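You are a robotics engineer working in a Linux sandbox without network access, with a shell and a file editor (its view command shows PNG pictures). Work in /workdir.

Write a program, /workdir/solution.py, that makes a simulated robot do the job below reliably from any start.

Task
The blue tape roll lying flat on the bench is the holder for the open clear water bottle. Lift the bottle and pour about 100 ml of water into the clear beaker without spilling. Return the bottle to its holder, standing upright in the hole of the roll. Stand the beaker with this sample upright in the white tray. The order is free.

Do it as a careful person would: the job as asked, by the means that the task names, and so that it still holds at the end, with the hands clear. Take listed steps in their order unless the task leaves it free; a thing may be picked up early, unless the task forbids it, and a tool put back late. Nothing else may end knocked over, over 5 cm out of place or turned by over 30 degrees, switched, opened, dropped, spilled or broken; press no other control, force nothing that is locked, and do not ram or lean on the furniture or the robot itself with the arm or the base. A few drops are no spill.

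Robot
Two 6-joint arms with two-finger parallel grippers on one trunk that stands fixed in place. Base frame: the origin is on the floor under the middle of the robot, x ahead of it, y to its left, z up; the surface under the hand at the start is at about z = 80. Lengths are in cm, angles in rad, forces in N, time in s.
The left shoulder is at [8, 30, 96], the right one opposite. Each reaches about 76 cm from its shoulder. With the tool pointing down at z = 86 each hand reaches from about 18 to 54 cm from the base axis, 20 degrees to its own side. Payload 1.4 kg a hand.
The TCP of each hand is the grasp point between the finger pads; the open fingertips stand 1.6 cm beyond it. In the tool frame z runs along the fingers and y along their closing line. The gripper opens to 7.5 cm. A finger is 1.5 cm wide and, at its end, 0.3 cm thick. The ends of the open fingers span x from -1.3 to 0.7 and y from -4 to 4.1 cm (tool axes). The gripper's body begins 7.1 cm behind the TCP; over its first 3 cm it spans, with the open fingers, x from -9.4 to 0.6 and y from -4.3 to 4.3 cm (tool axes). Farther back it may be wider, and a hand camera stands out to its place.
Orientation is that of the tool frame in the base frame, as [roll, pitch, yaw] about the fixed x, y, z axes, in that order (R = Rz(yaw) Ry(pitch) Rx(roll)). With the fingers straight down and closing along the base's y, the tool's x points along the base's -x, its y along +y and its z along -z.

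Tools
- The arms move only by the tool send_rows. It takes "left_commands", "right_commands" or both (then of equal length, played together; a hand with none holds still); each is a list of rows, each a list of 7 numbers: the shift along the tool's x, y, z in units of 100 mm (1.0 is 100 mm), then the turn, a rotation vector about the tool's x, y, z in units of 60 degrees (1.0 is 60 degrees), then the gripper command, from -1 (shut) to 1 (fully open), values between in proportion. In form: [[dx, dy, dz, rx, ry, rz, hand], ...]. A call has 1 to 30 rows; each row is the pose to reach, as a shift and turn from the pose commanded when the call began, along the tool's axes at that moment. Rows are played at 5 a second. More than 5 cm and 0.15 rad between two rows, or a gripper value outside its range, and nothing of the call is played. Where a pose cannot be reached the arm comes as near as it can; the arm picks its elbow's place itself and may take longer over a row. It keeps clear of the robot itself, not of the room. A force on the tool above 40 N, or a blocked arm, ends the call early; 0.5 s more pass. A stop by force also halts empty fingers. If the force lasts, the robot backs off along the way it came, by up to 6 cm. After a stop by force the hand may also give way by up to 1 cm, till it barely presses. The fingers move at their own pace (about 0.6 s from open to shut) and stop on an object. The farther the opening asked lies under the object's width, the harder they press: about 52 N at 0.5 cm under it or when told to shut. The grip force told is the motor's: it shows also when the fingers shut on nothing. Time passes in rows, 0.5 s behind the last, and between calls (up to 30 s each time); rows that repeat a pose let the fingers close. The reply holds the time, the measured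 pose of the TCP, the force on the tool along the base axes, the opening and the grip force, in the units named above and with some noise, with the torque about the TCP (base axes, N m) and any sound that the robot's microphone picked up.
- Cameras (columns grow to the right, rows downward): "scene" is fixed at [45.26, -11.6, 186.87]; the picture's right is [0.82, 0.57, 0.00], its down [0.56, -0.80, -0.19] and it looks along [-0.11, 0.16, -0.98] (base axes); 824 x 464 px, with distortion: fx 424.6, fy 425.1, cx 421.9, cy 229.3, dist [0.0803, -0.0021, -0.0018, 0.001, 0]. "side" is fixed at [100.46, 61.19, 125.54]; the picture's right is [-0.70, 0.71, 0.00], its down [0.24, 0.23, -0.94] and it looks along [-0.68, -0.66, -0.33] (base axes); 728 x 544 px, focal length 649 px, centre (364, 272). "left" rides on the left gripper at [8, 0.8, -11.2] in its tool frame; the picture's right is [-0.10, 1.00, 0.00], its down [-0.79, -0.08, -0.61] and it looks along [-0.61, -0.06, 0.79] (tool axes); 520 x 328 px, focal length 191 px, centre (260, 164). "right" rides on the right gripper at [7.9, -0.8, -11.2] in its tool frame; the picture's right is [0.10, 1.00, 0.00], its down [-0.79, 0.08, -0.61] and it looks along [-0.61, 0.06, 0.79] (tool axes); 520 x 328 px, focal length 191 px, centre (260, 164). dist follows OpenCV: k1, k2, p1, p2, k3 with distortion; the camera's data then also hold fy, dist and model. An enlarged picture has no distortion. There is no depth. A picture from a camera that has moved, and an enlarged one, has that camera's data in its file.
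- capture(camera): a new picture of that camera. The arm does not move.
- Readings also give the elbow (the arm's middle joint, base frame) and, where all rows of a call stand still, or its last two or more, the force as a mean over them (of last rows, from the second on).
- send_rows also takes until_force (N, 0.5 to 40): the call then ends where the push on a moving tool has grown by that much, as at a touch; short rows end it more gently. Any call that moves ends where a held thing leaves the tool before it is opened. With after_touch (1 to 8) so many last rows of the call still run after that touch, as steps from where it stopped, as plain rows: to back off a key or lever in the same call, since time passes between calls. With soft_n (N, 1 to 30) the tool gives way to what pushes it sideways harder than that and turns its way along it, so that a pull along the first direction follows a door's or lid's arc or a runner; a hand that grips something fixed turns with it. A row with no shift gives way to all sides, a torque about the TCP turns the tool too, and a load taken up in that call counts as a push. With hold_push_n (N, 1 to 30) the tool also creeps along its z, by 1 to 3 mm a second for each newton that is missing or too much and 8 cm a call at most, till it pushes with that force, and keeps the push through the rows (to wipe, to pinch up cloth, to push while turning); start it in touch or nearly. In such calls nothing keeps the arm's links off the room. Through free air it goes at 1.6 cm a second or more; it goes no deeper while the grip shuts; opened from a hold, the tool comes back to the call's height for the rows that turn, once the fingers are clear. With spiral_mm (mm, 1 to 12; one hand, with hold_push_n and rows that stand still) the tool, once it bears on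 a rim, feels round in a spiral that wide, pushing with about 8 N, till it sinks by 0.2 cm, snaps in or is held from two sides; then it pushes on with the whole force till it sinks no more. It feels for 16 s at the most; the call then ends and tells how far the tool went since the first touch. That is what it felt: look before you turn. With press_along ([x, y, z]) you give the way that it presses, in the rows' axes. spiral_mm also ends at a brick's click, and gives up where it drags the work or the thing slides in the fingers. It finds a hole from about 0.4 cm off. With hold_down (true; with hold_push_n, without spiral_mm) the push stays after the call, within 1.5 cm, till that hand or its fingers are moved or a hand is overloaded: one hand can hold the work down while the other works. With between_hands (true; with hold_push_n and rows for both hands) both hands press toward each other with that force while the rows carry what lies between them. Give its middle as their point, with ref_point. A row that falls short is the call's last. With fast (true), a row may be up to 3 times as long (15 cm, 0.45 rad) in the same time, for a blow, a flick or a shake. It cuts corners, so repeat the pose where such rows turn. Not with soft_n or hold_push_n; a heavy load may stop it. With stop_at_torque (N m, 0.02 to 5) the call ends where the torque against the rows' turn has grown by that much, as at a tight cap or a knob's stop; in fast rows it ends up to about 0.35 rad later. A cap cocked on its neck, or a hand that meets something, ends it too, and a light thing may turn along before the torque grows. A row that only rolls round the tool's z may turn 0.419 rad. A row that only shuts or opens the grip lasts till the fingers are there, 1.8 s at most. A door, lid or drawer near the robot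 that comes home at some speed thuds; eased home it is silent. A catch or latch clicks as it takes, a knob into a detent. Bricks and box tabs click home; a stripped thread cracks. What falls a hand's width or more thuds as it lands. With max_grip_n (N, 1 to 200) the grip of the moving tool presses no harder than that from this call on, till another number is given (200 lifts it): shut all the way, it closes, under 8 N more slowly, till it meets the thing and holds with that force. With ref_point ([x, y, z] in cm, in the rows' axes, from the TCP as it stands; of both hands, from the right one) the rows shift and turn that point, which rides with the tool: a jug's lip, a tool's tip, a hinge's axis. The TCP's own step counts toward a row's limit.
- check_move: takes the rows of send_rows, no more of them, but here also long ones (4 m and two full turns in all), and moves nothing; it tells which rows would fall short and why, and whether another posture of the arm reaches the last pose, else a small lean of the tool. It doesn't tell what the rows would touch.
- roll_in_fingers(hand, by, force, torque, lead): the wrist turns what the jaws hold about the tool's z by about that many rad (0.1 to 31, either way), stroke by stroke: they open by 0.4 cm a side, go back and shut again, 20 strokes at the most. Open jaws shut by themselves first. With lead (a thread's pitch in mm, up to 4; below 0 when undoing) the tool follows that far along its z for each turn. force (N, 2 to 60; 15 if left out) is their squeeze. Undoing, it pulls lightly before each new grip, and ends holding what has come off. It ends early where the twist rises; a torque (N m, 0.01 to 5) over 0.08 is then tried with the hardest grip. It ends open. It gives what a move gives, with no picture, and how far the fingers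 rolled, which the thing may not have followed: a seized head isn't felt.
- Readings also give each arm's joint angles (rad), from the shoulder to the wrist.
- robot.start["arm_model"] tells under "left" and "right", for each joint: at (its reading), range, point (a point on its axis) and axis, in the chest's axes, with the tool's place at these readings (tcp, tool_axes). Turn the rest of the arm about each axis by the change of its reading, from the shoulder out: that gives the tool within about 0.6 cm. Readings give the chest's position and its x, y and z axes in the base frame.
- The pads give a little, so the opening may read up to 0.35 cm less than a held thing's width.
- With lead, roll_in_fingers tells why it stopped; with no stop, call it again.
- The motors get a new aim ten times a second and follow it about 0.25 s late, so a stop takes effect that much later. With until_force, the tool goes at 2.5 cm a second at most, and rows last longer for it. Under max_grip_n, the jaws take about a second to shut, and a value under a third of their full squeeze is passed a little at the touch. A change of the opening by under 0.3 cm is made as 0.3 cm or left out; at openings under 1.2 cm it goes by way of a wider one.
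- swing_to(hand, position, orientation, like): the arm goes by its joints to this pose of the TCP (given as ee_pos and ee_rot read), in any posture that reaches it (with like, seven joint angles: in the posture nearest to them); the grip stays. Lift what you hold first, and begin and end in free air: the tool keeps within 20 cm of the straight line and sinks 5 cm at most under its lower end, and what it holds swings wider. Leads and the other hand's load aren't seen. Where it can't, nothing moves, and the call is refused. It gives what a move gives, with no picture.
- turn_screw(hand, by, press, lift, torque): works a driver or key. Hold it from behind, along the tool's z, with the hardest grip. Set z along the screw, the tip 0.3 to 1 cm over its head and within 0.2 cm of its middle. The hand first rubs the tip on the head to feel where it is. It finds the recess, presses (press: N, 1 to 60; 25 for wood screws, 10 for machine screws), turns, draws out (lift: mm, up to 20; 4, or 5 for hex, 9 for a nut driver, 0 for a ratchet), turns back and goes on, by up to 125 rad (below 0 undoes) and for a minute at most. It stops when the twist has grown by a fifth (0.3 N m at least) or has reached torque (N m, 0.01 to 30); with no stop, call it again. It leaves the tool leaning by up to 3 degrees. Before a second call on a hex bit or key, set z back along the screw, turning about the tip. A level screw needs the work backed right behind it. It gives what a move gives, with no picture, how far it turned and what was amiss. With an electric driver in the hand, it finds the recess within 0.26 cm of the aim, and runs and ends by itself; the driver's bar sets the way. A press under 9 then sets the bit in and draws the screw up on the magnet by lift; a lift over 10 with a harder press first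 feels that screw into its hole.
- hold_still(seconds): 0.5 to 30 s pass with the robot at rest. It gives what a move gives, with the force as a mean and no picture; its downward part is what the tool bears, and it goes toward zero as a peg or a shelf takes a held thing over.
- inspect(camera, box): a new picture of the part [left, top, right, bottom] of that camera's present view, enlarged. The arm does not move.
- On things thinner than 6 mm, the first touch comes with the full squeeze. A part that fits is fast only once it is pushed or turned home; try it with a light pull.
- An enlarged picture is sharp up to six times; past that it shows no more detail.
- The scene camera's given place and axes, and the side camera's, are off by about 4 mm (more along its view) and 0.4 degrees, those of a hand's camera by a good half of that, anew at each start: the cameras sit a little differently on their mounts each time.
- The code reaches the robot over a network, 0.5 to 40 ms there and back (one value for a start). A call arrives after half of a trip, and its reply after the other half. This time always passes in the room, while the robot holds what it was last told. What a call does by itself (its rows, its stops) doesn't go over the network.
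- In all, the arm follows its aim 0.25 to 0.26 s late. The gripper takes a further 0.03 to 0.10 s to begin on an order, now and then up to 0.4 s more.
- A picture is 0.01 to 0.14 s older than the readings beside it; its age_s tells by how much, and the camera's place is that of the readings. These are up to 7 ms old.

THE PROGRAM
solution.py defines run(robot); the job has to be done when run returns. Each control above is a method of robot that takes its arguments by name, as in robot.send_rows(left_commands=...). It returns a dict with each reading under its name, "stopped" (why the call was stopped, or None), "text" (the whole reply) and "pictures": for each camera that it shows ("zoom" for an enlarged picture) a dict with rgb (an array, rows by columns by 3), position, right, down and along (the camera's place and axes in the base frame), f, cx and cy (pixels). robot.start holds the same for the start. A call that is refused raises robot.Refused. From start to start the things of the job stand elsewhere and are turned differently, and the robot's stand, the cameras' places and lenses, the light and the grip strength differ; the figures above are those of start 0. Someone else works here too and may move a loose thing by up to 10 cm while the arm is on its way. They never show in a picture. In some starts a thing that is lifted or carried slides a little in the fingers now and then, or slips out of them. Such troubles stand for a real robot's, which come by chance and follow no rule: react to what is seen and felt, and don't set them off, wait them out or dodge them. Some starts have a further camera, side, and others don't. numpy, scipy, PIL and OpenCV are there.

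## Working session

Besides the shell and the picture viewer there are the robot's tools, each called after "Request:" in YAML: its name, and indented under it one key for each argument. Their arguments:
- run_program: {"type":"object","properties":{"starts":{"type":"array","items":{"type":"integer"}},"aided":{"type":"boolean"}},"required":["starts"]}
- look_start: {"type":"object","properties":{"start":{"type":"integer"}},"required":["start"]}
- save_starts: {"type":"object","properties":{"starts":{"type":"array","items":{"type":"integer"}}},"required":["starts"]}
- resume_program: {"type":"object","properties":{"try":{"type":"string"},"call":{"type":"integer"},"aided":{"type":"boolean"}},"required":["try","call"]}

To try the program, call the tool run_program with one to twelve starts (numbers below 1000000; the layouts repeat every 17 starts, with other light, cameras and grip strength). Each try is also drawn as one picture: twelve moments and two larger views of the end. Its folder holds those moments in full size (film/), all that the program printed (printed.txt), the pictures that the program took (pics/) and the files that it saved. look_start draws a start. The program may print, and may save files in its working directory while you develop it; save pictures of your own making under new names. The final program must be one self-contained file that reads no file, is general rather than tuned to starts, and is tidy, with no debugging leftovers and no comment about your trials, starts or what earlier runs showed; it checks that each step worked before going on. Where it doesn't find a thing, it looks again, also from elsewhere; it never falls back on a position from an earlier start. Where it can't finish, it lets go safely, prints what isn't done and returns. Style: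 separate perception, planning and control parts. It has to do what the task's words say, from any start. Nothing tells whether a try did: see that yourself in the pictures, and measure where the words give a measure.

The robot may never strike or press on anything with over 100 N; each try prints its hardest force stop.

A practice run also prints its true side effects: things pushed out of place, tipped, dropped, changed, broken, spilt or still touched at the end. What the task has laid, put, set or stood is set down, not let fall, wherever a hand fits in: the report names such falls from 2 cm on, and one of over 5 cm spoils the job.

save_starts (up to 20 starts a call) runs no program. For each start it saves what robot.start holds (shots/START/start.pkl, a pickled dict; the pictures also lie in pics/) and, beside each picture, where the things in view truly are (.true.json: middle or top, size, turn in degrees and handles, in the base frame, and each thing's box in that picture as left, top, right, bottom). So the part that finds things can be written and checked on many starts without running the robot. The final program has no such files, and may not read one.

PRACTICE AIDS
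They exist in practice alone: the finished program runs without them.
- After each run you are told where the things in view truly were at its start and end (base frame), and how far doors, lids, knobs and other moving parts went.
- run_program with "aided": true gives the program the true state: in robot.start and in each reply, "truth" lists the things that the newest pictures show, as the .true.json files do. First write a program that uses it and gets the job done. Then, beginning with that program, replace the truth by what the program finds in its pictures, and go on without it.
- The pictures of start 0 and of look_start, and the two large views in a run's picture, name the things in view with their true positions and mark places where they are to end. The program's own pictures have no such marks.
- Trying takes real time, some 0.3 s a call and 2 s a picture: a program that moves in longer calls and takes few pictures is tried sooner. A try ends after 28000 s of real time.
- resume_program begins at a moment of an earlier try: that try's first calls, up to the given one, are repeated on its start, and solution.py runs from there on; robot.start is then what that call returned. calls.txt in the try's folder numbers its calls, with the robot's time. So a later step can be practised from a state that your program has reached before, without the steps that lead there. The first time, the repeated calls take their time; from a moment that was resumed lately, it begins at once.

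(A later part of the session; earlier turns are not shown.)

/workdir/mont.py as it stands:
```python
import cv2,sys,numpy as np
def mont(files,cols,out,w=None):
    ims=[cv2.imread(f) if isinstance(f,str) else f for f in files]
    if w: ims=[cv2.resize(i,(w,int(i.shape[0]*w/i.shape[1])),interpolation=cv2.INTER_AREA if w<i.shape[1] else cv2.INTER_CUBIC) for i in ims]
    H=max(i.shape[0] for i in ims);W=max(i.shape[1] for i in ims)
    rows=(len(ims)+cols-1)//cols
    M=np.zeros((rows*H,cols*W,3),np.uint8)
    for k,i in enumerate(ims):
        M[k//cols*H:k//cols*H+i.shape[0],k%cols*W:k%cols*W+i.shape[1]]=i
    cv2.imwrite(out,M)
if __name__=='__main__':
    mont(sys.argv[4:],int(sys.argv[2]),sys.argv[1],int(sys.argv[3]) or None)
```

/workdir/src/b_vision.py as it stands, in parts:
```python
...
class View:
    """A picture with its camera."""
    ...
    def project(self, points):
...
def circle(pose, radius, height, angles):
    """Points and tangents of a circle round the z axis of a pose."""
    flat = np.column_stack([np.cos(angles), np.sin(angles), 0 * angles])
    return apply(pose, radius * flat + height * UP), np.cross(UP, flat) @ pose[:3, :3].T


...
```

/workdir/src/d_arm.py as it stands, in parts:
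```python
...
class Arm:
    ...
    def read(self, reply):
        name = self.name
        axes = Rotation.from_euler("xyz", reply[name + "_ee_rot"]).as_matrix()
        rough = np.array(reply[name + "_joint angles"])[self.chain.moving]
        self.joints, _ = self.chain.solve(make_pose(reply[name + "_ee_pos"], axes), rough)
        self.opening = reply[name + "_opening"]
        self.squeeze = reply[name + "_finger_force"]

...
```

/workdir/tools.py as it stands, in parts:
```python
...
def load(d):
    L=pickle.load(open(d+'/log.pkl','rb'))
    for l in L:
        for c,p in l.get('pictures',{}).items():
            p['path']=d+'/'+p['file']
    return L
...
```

View /workdir/v/a.png

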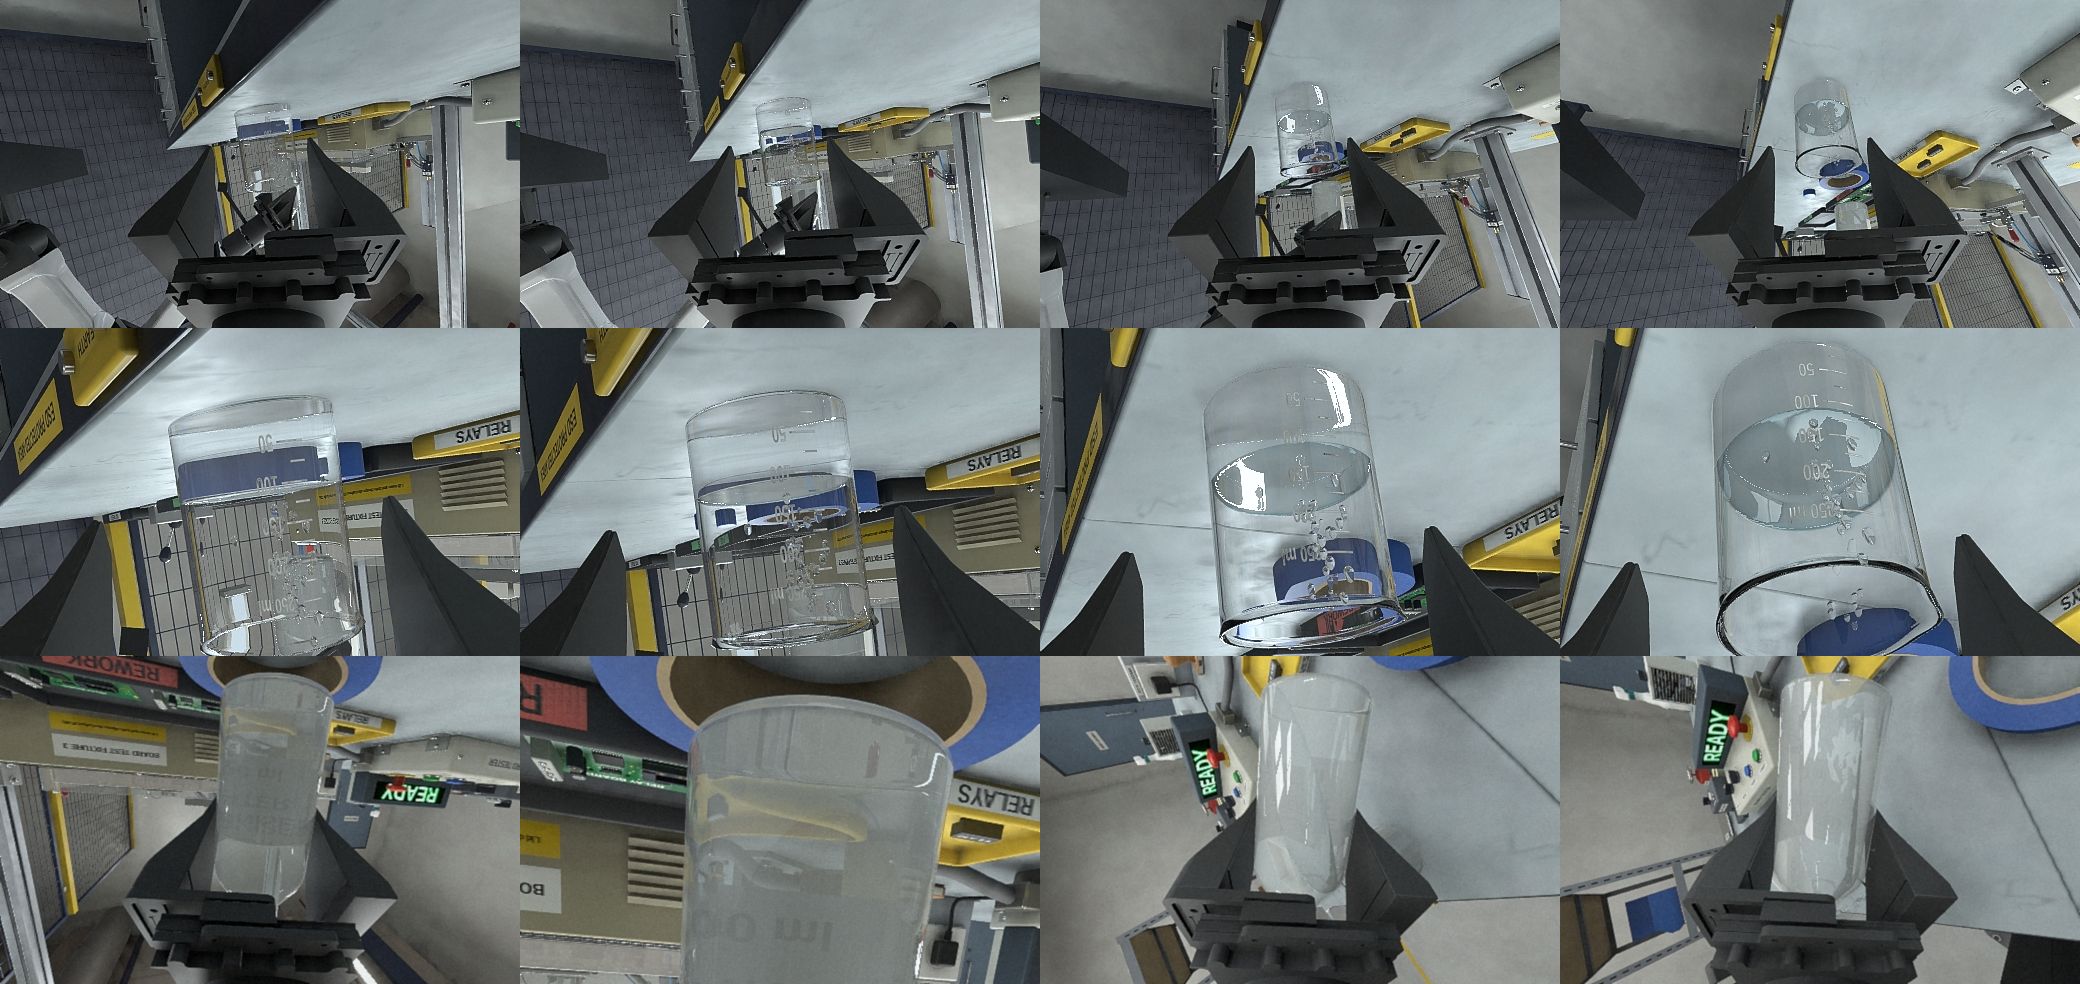

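View /workdir/v/b.png

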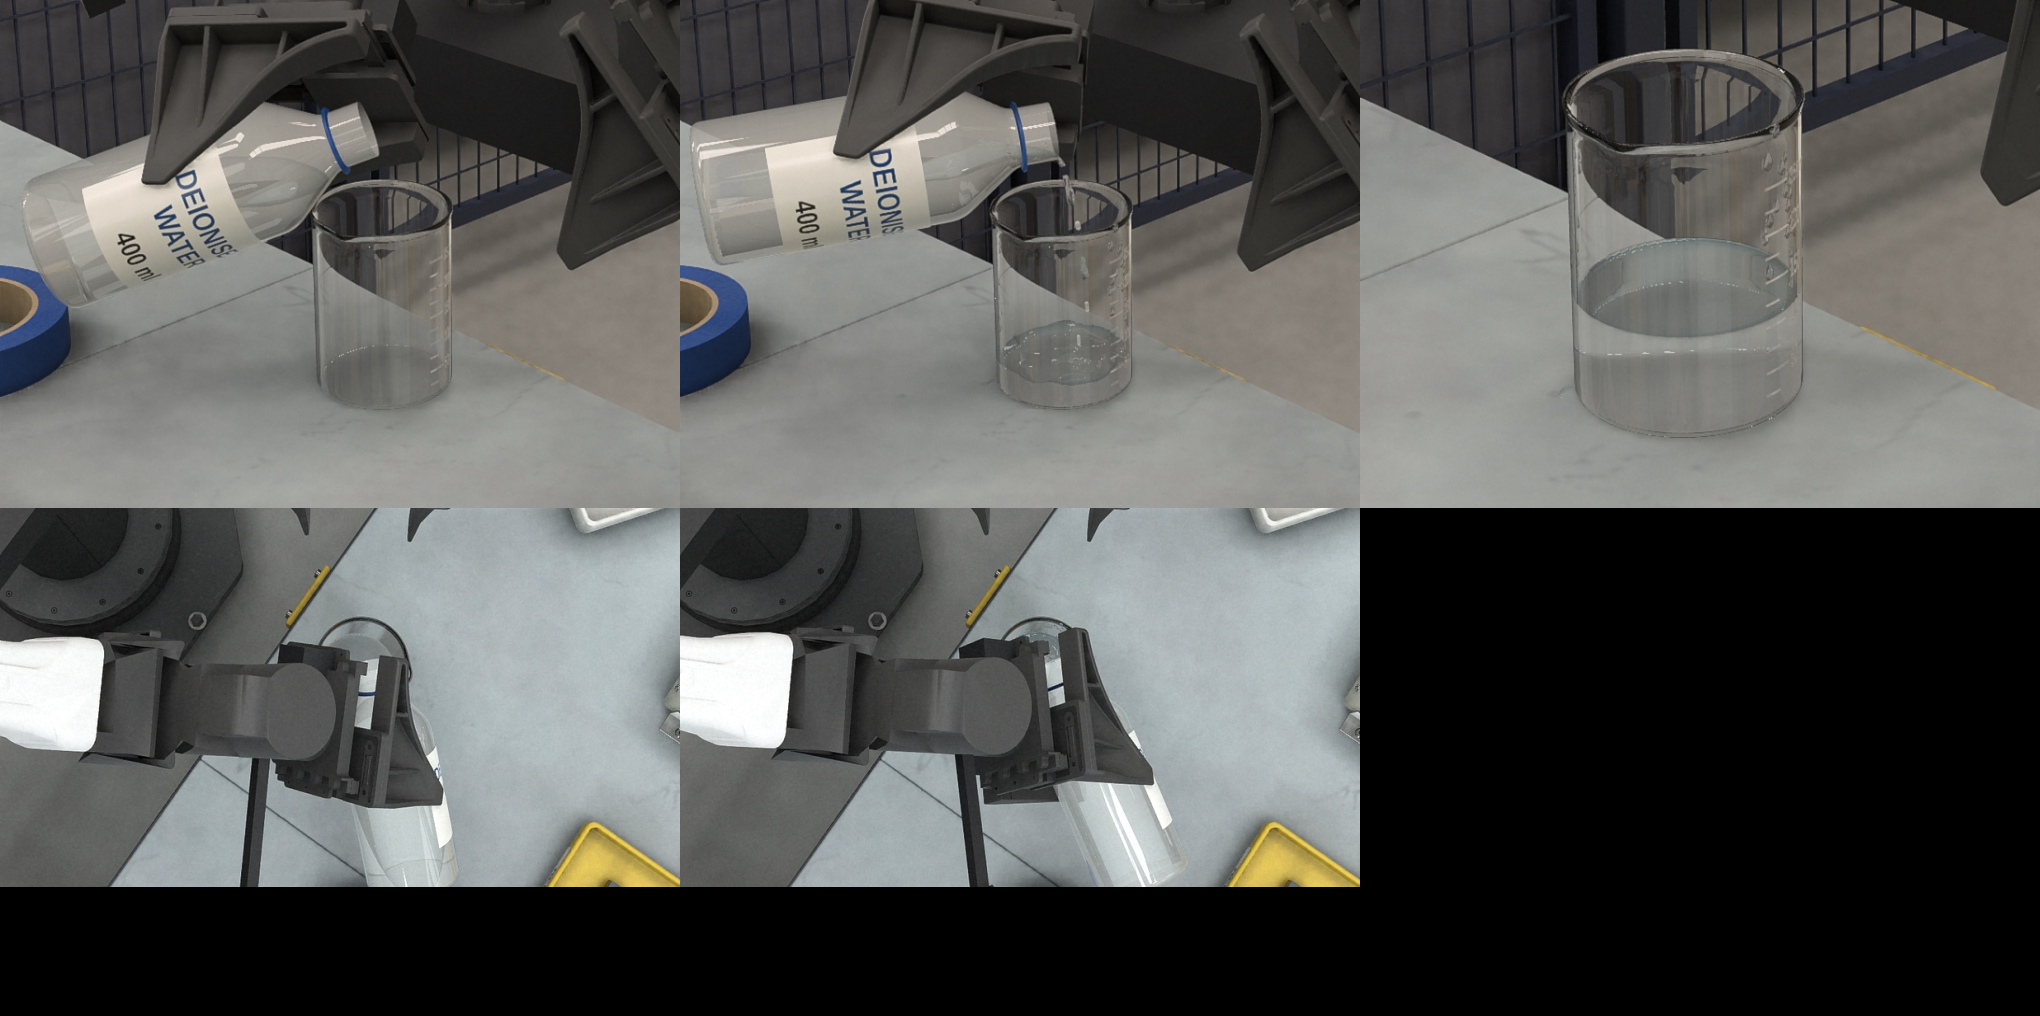

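```bash
cd /workdir && cat > dev.py <<'E'
import pickle,json,glob,os,cv2,numpy as np
np.set_printoptions(precision=2,suppress=True,linewidth=200)
def src(*names):
    g={}
    exec(''.join(open('/workdir/src/'+n).read() for n in names),g);return g
def loadpic(path):
    p=json.load(open(path[:-4]+'.json'));p['rgb']=cv2.imread(path)[:,:,::-1].copy();return p
def draw(view,outlines,s=2,col=(0,0,255),im=None):
    if im is None: im=cv2.resize(view.rgb[:,:,::-1],None,fx=s,fy=s,interpolation=cv2.INTER_CUBIC)
    for o in outlines:
        for q in o.view.project(o.points):
            cv2.circle(im,(int((q[0]+.5)*s*4-2),int((q[1]+.5)*s*4-2)),5,col,-1,cv2.LINE_AA,2)
    return im
E
cat runs/007_start0/pics/094_zoom.json; python3 - <<'E'
from dev import *
L=pickle.load(open('runs/007_start0/log.pkl','rb'))
print([t for t in L[0][2]['truth'] if 'beaker' in t['name']])
print(L[-1][2]['pictures'])
print({k:v for k,v in L[-3][2].items() if k not in('truth',)})
E
python3 mont.py v/a.png 2 1040 runs/007_start0/pics/094_zoom.png runs/007_start0/pics/083_zoom.png
```

```text
{"position": [33.1, 17.69, 93.98], "right": [0.8913, 0.4496, 0.057], "down": [0.048, -0.2185, 0.9747], "along": [0.4507, -0.8661, -0.2163], "f": 579.3, "cx": 240.3, "cy": 279.4, "age_s": 0.037}[{'name': 'lab beaker', 'centre': [44.6, -1.1, 84.7], 'size': [7.5, 7.1, 9.5], 'yaw': -160.0, 'tilt': 0, 'foot_top_z': [80.0, 89.5]}]
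{'zoom': {'position': array([35.23, 14.32, 98.96]), 'right': array([0.9 , 0.44, 0.04]), 'down': array([ 0.17, -0.42,  0.89]), 'along': array([ 0.41, -0.79, -0.45]), 'f': 631.9, 'cx': 238.5, 'cy': 294.9, 'age_s': 0.032}}
{'stopped': None, 'text': "time: 98.9\nleft_ee_pos: [40.69, 3.49, 92.12]\nleft_ee_rot: [-3.14, 0.443, 2.112]\nleft_contact_force: [-6.6, 4.6, -3.2]\nleft_ft_torque: [-0.07, -0.05, -0.04]\nleft_opening: 7.51\nleft_finger_force: 0.0\nleft_joint angles: [0.623, 0.428, 0.0, 1.552, 0.754, 1.4, -0.37]\nleft_elbow: [16.49, 22.4, 120.0]\nright_ee_pos: [57.82, -18.5, 96.58]\nright_ee_rot: [3.04, 1.194, -3.04]\nright_contact_force: [-4.4, -0.7, -2.0]\nright_ft_torque: [0.0, -0.08, 0.03]\nright_opening: 6.51\nright_finger_force: 40.3\nright_joint angles: [0.216, 0.307, 0.0, 1.986, -0.349, 1.576, 0.042]\nright_elbow: [15.79, -27.91, 121.19]\nleft joints allow a turn about the tool's z of: [1.745, -2.443]\nchest position: [0.0, -0.0, 95.98]\nchest axes: [[1.0, 0.0, 0.0], [0.0, 1.0, 0.0], [0.0, 0.0, 1.0]]", 'time': 98.9, 'left_ee_pos': [40.69, 3.49, 92.12], 'left_ee_rot': [-3.14, 0.443, 2.112], 'left_contact_force': [-6.6, 4.6, -3.2], 'left_ft_torque': [-0.07, -0.05, -0.04], 'left_opening': 7.51, 'left_finger_force': 0.0, 'left_joint angles': [0.623, 0.428, 0.0, 1.552, 0.754, 1.4, -0.37], 'left_elbow': [16.49, 22.4, 120.0], 'right_ee_pos': [57.82, -18.5, 96.58], 'right_ee_rot': [3.04, 1.194, -3.04], 'right_contact_force': [-4.4, -0.7, -2.0], 'right_ft_torque': [0.0, -0.08, 0.03], 'right_opening': 6.51, 'right_finger_force': 40.3, 'right_joint angles': [0.216, 0.307, 0.0, 1.986, -0.349, 1.576, 0.042], 'right_elbow': [15.79, -27.91, 121.19], "left joints allow a turn about the tool's z of": [1.745, -2.443], 'chest position': [0.0, -0.0, 95.98], 'chest axes': [[1.0, 0.0,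 0.0], [0.0, 1.0, 0.0], [0.0, 0.0, 1.0]], 'pictures': {}}
```

View /workdir/v/a.png

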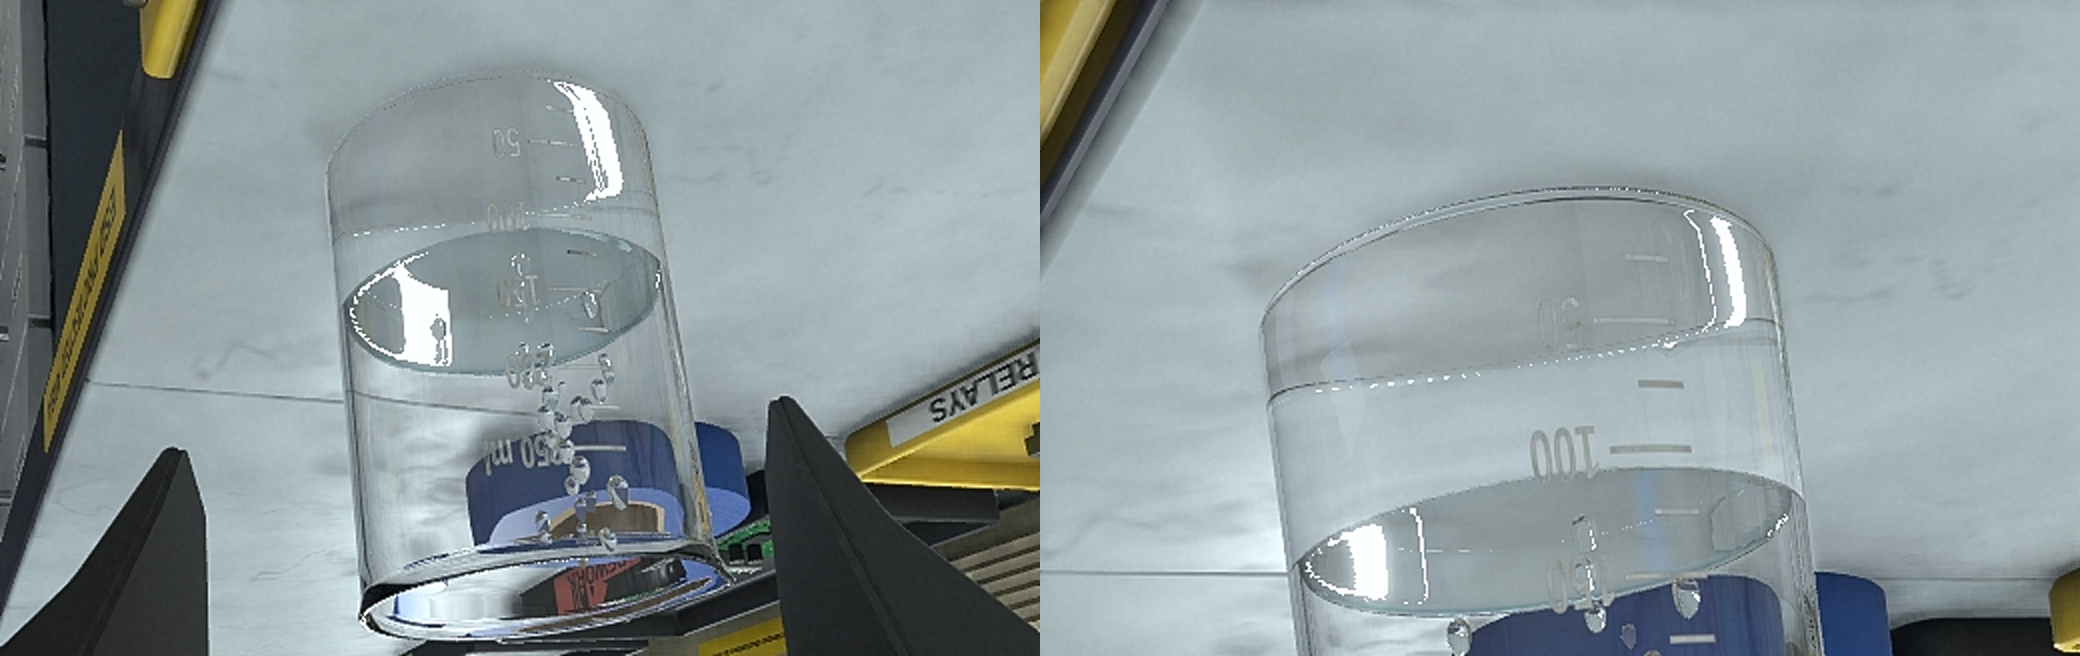

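```bash
cd /workdir && cat > t1.py <<'E'
from dev import *
from mont import mont
g=src('a_geometry.py','b_vision.py');View=g['View']
ims=[];ims2=[]
for s in range(20):
    st=pickle.load(open(f'shots/{s}/start.pkl','rb'));v=View(st['pictures']['scene'])
    T=json.load(open(glob.glob(f'shots/{s}/pics/*scene.true.json')[0]))
    T=T if isinstance(T,list) else T.get('things',T)
    for name,h,half,out in(('weighing tray',83.5,11,ims),('lab beaker',89.4,7,ims2)):
        t=[t for t in T if t['name']==name]
        if not t: out.append(np.zeros((200,200,3),np.uint8));continue
        c=t[0]['centre'];a=np.linspace(half,-half,200)
        P=np.stack([c[0]+a[:,None]+0*a,c[1]+a+0*a[:,None],h+0*a+0*a[:,None]],-1)
        q=v.project(P).astype(np.float32);out.append(cv2.remap(v.rgb[:,:,::-1],q[...,0],q[...,1],cv2.INTER_CUBIC))
mont(ims+ims2,10,'v/a.png')
E
python3 t1.py
```

```text
Traceback (most recent call last):
  File "/workdir/t1.py", line 12, in <module>
    c=t[0]['centre'];a=np.linspace(half,-half,200)
      ~~~~^^^^^^^^^^
KeyError: 'centre'
```

View /workdir/v/a.png

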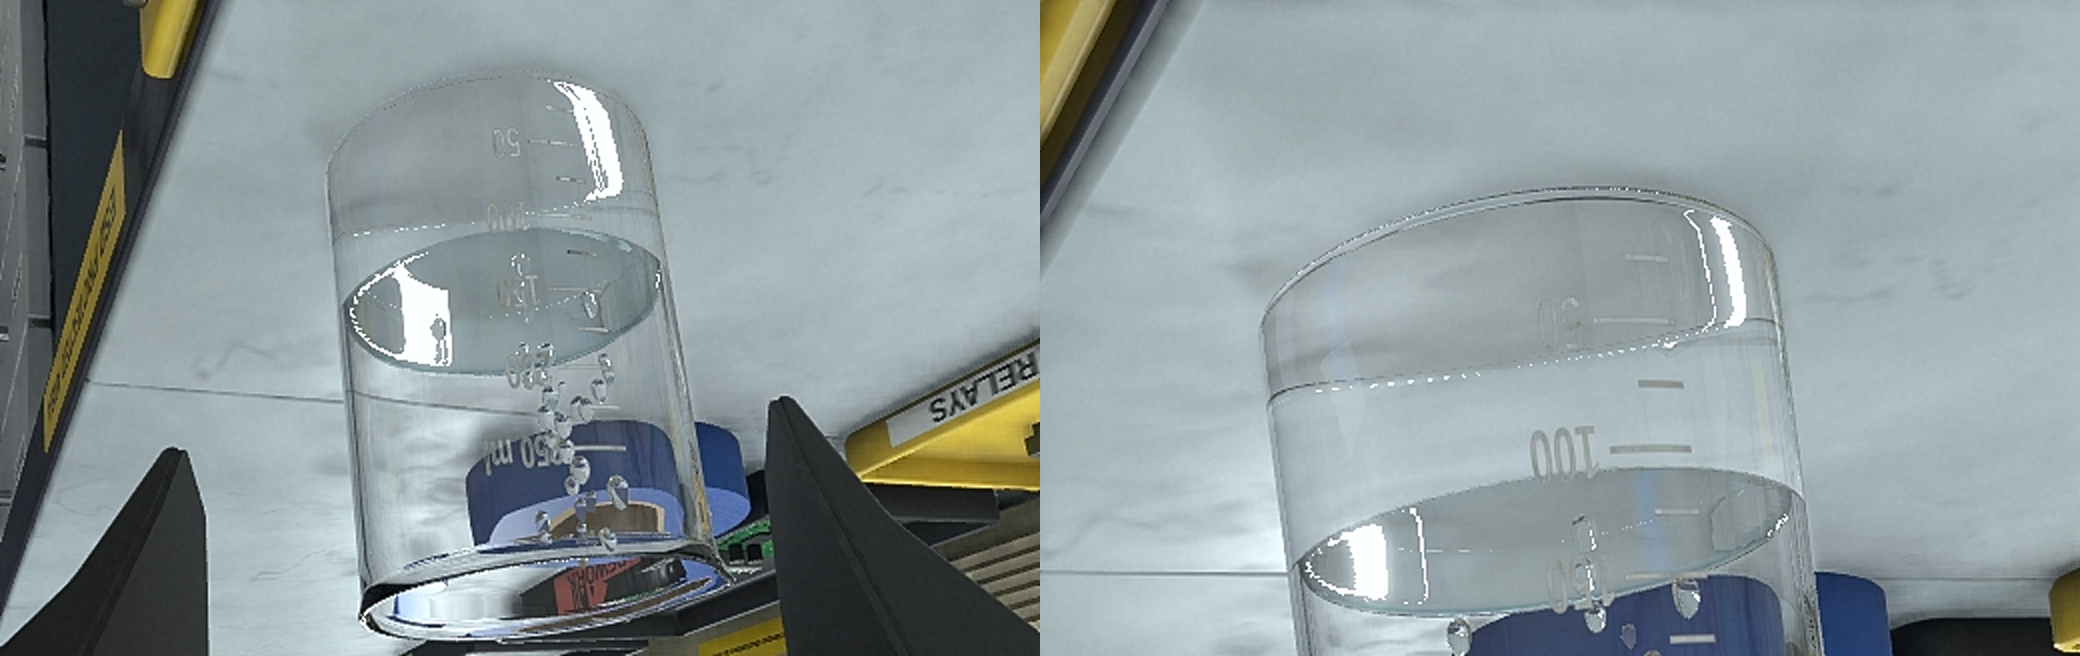

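```bash
cd /workdir && cat >> dev.py <<'E'
def shot_truth(s):
    out={}
    for f in sorted(glob.glob(f'/workdir/shots/{s}/pics/*.true.json')):
        T=json.load(open(f));T=T if isinstance(T,list) else T.get('things',T)
        for t in T:
            if 'centre' in t: out[t['name'].split()[-1]]=t
    return out
E
python3 - <<'E'
import re
s=open('/workdir/t1.py').read()
s=s.replace("t=[t for t in T if t['name']==name]","t=[t for t in shot_truth(s).values() if t['name']==name]")
open('/workdir/t1.py','w').write(s)
E
python3 t1.py; grep -h -o '{[^{]*weighing tray[^}]*}' shots/1/pics/*.true.json | head -3; python3 -c "
from dev import *
for s in range(17): print(s,{k:(t['centre'][:2],t['yaw']) for k,t in shot_truth(s).items() if k in('tray','beaker','bottle')})"
```

```text
{"name": "weighing tray", "top": [52.4, 28.9, 80.4], "size": [12.8, 10.8], "yaw": 69.0}
{"name": "weighing tray", "centre": [52.4, 28.9, 81.7], "size": [14.0, 12.0, 3.5], "yaw": 69.0, "tilt": 0, "foot_top_z": [80.0, 83.5], "box": [215, 158, 320, 244]}
{"name": "weighing tray", "top": [52.4, 28.9, 80.4], "size": [12.8, 10.8], "yaw": 69.0}
0 {'bottle': ([58.0, -19.0], 90.0), 'beaker': ([44.6, -1.1], -160.0), 'tray': ([72.0, -30.0], 90.0)}
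1 {'bottle': ([58.0, -19.0], 90.0), 'beaker': ([44.9, 0.1], 67.0), 'tray': ([72.0, -30.0], 90.0)}
2 {'bottle': ([48.0, -24.0], 90.0), 'beaker': ([43.6, -2.8], 55.0), 'tray': ([62.0, -35.0], 90.0)}
3 {'bottle': ([58.0, -19.0], 90.0), 'beaker': ([50.8, -6.0], -173.0), 'tray': ([72.0, -30.0], 90.0)}
4 {'bottle': ([43.0, -19.0], 90.0), 'beaker': ([43.1, 2.8], 54.0), 'tray': ([57.0, -30.0], 90.0)}
5 {'bottle': ([58.0, -19.0], 90.0), 'beaker': ([52.2, -4.9], 83.0), 'tray': ([72.0, -30.0], 90.0)}
6 {'bottle': ([48.0, -19.0], 90.0), 'beaker': ([41.7, 3.0], 161.0), 'tray': ([62.0, -30.0], 90.0)}
7 {'bottle': ([58.0, -19.0], 90.0), 'beaker': ([45.8, 3.5], 59.0), 'tray': ([72.0, -30.0], 90.0)}
8 {'bottle': ([43.0, -14.0], 90.0), 'beaker': ([41.3, 8.0], -144.0), 'tray': ([57.0, -54.0], 90.0)}
9 {'bottle': ([48.0, -19.0], 90.0), 'beaker': ([48.3, 4.1], 81.0), 'tray': ([62.0, -30.0], 90.0)}
10 {'bottle': ([58.0, -19.0], 90.0), 'beaker': ([49.6, 4.6], 120.0), 'tray': ([72.0, -30.0], 90.0)}
11 {'bottle': ([53.0, -14.0], 90.0), 'beaker': ([42.1, 10.1], 17.0), 'tray': ([67.0, -54.0], 90.0)}
12 {'bottle': ([48.0, -19.0], 90.0), 'beaker': ([52.6, 6.7], 20.0), 'tray': ([62.0, -30.0], 90.0)}
13 {'bottle': ([48.0, -24.0], 90.0), 'beaker': ([41.5, -8.2], -46.0), 'tray': ([62.0, -35.0], 90.0)}
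14 {'bottle': ([48.0, -14.0], 90.0), 'beaker': ([46.3, 4.4], 138.0), 'tray': ([62.0, -54.0], 90.0)}
15 {'bottle': ([58.0, -19.0], 90.0), 'beaker': ([45.6, -1.7], 138.0), 'tray': ([72.0, -30.0], 90.0)}
16 {'bottle': ([48.0, -24.0], 90.0), 'beaker': ([42.5, -2.9], -114.0), 'tray': ([62.0, -35.0], 90.0)}
```

View /workdir/v/a.png

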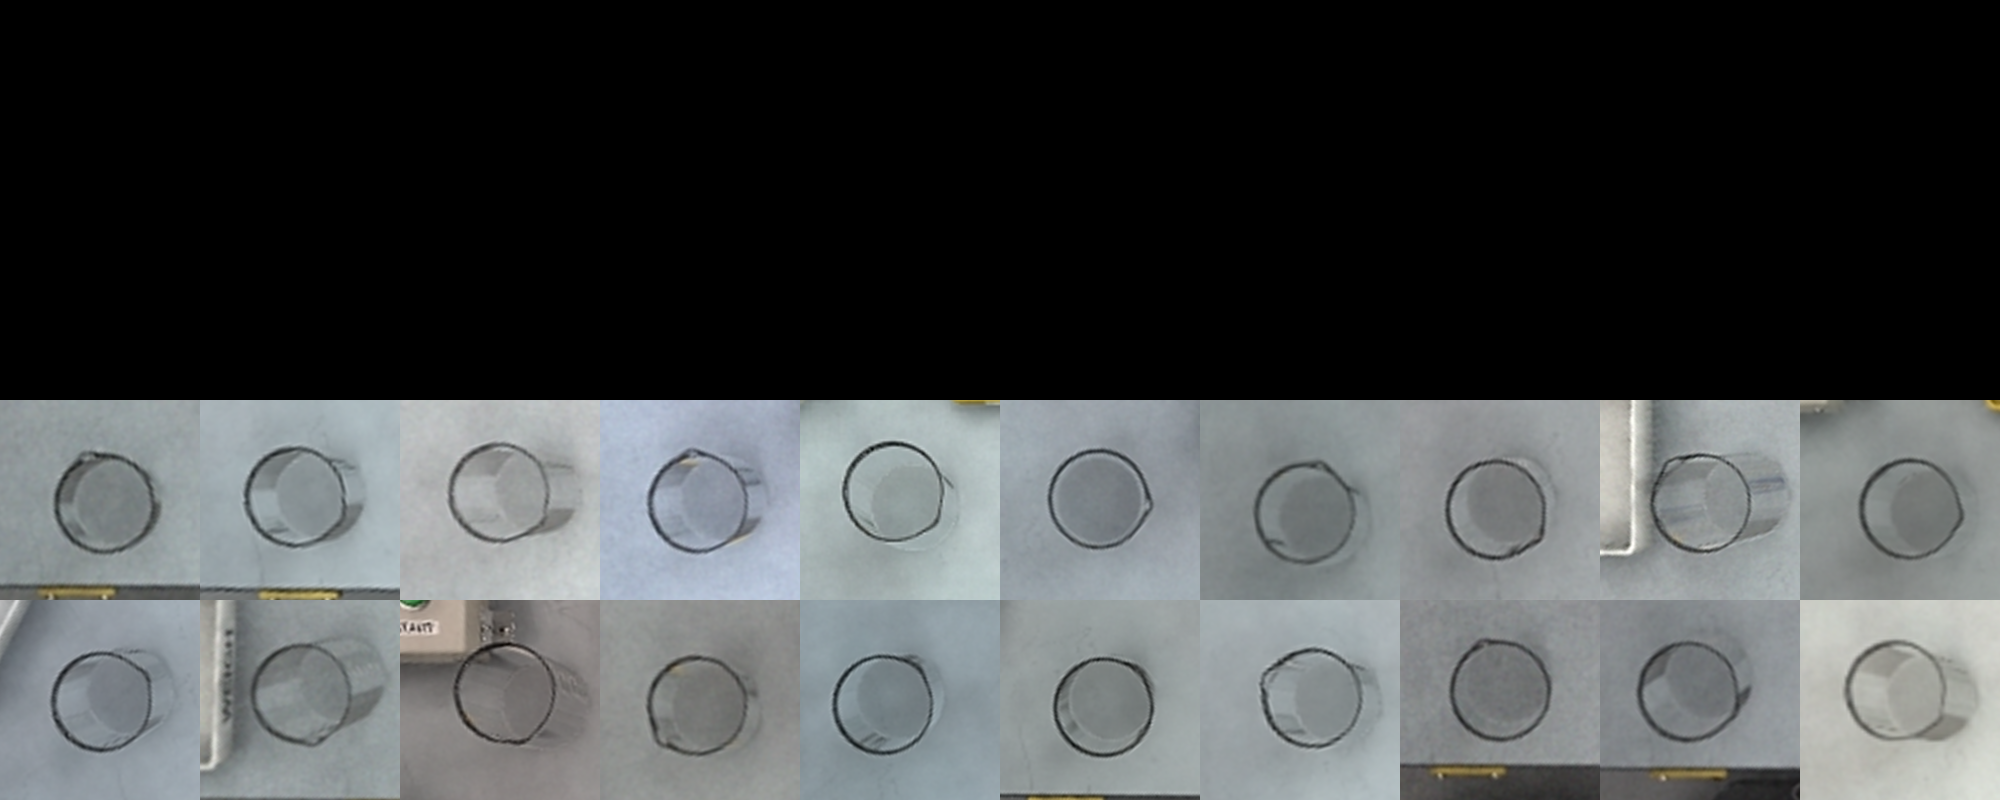

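```bash
cd /workdir && sed -i "s/out\[t\['name'\].split()\[-1\]\]=t/out[{'weighing tray':'tray','lab beaker':'beaker','rinse water bottle':'bottle','masking tape':'roll'}.get(t['name'],t['name'])]=t/" dev.py && sed -i "s/mont(ims+ims2,10/mont(ims,10/" t1.py && python3 t1.py; python3 -c "
from dev import *
for s in range(17): print(s,*[(t['centre'][:2],t['yaw']) for k,t in sorted(shot_truth(s).items()) if k in('tray','beaker','bottle')])"
```

```text
0 ([44.6, -1.1], -160.0) ([58.0, -19.0], 90.0) ([51.1, 27.9], 143.0)
1 ([44.9, 0.1], 67.0) ([58.0, -19.0], 90.0) ([52.4, 28.9], 69.0)
2 ([43.6, -2.8], 55.0) ([48.0, -24.0], 90.0) ([43.7, 24.7], -128.0)
3 ([50.8, -6.0], -173.0) ([58.0, -19.0], 90.0) ([52.6, 25.1], -32.0)
4 ([43.1, 2.8], 54.0) ([43.0, -19.0], 90.0) ([42.1, 23.1], 17.0)
5 ([52.2, -4.9], 83.0) ([58.0, -19.0], 90.0) ([50.3, 19.3], 45.0)
6 ([41.7, 3.0], 161.0) ([48.0, -19.0], 90.0) ([43.7, 30.5], 97.0)
7 ([45.8, 3.5], 59.0) ([58.0, -19.0], 90.0) ([52.5, 26.7], 153.0)
8 ([41.3, 8.0], -144.0) ([43.0, -14.0], 90.0) ([43.9, 21.1], 0.0)
9 ([48.3, 4.1], 81.0) ([48.0, -19.0], 90.0) ([42.7, 26.9], -116.0)
10 ([49.6, 4.6], 120.0) ([58.0, -19.0], 90.0) ([57.0, 20.0], -117.0)
11 ([42.1, 10.1], 17.0) ([53.0, -14.0], 90.0) ([42.9, 24.4], 179.0)
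12 ([52.6, 6.7], 20.0) ([48.0, -19.0], 90.0) ([35.9, 19.8], 11.0)
13 ([41.5, -8.2], -46.0) ([48.0, -24.0], 90.0) ([39.0, 19.1], 73.0)
14 ([46.3, 4.4], 138.0) ([48.0, -14.0], 90.0) ([40.7, 22.3], 0.0)
15 ([45.6, -1.7], 138.0) ([58.0, -19.0], 90.0) ([57.1, 15.5], 72.0)
16 ([42.5, -2.9], -114.0) ([48.0, -24.0], 90.0) ([46.9, 26.1], -31.0)
```

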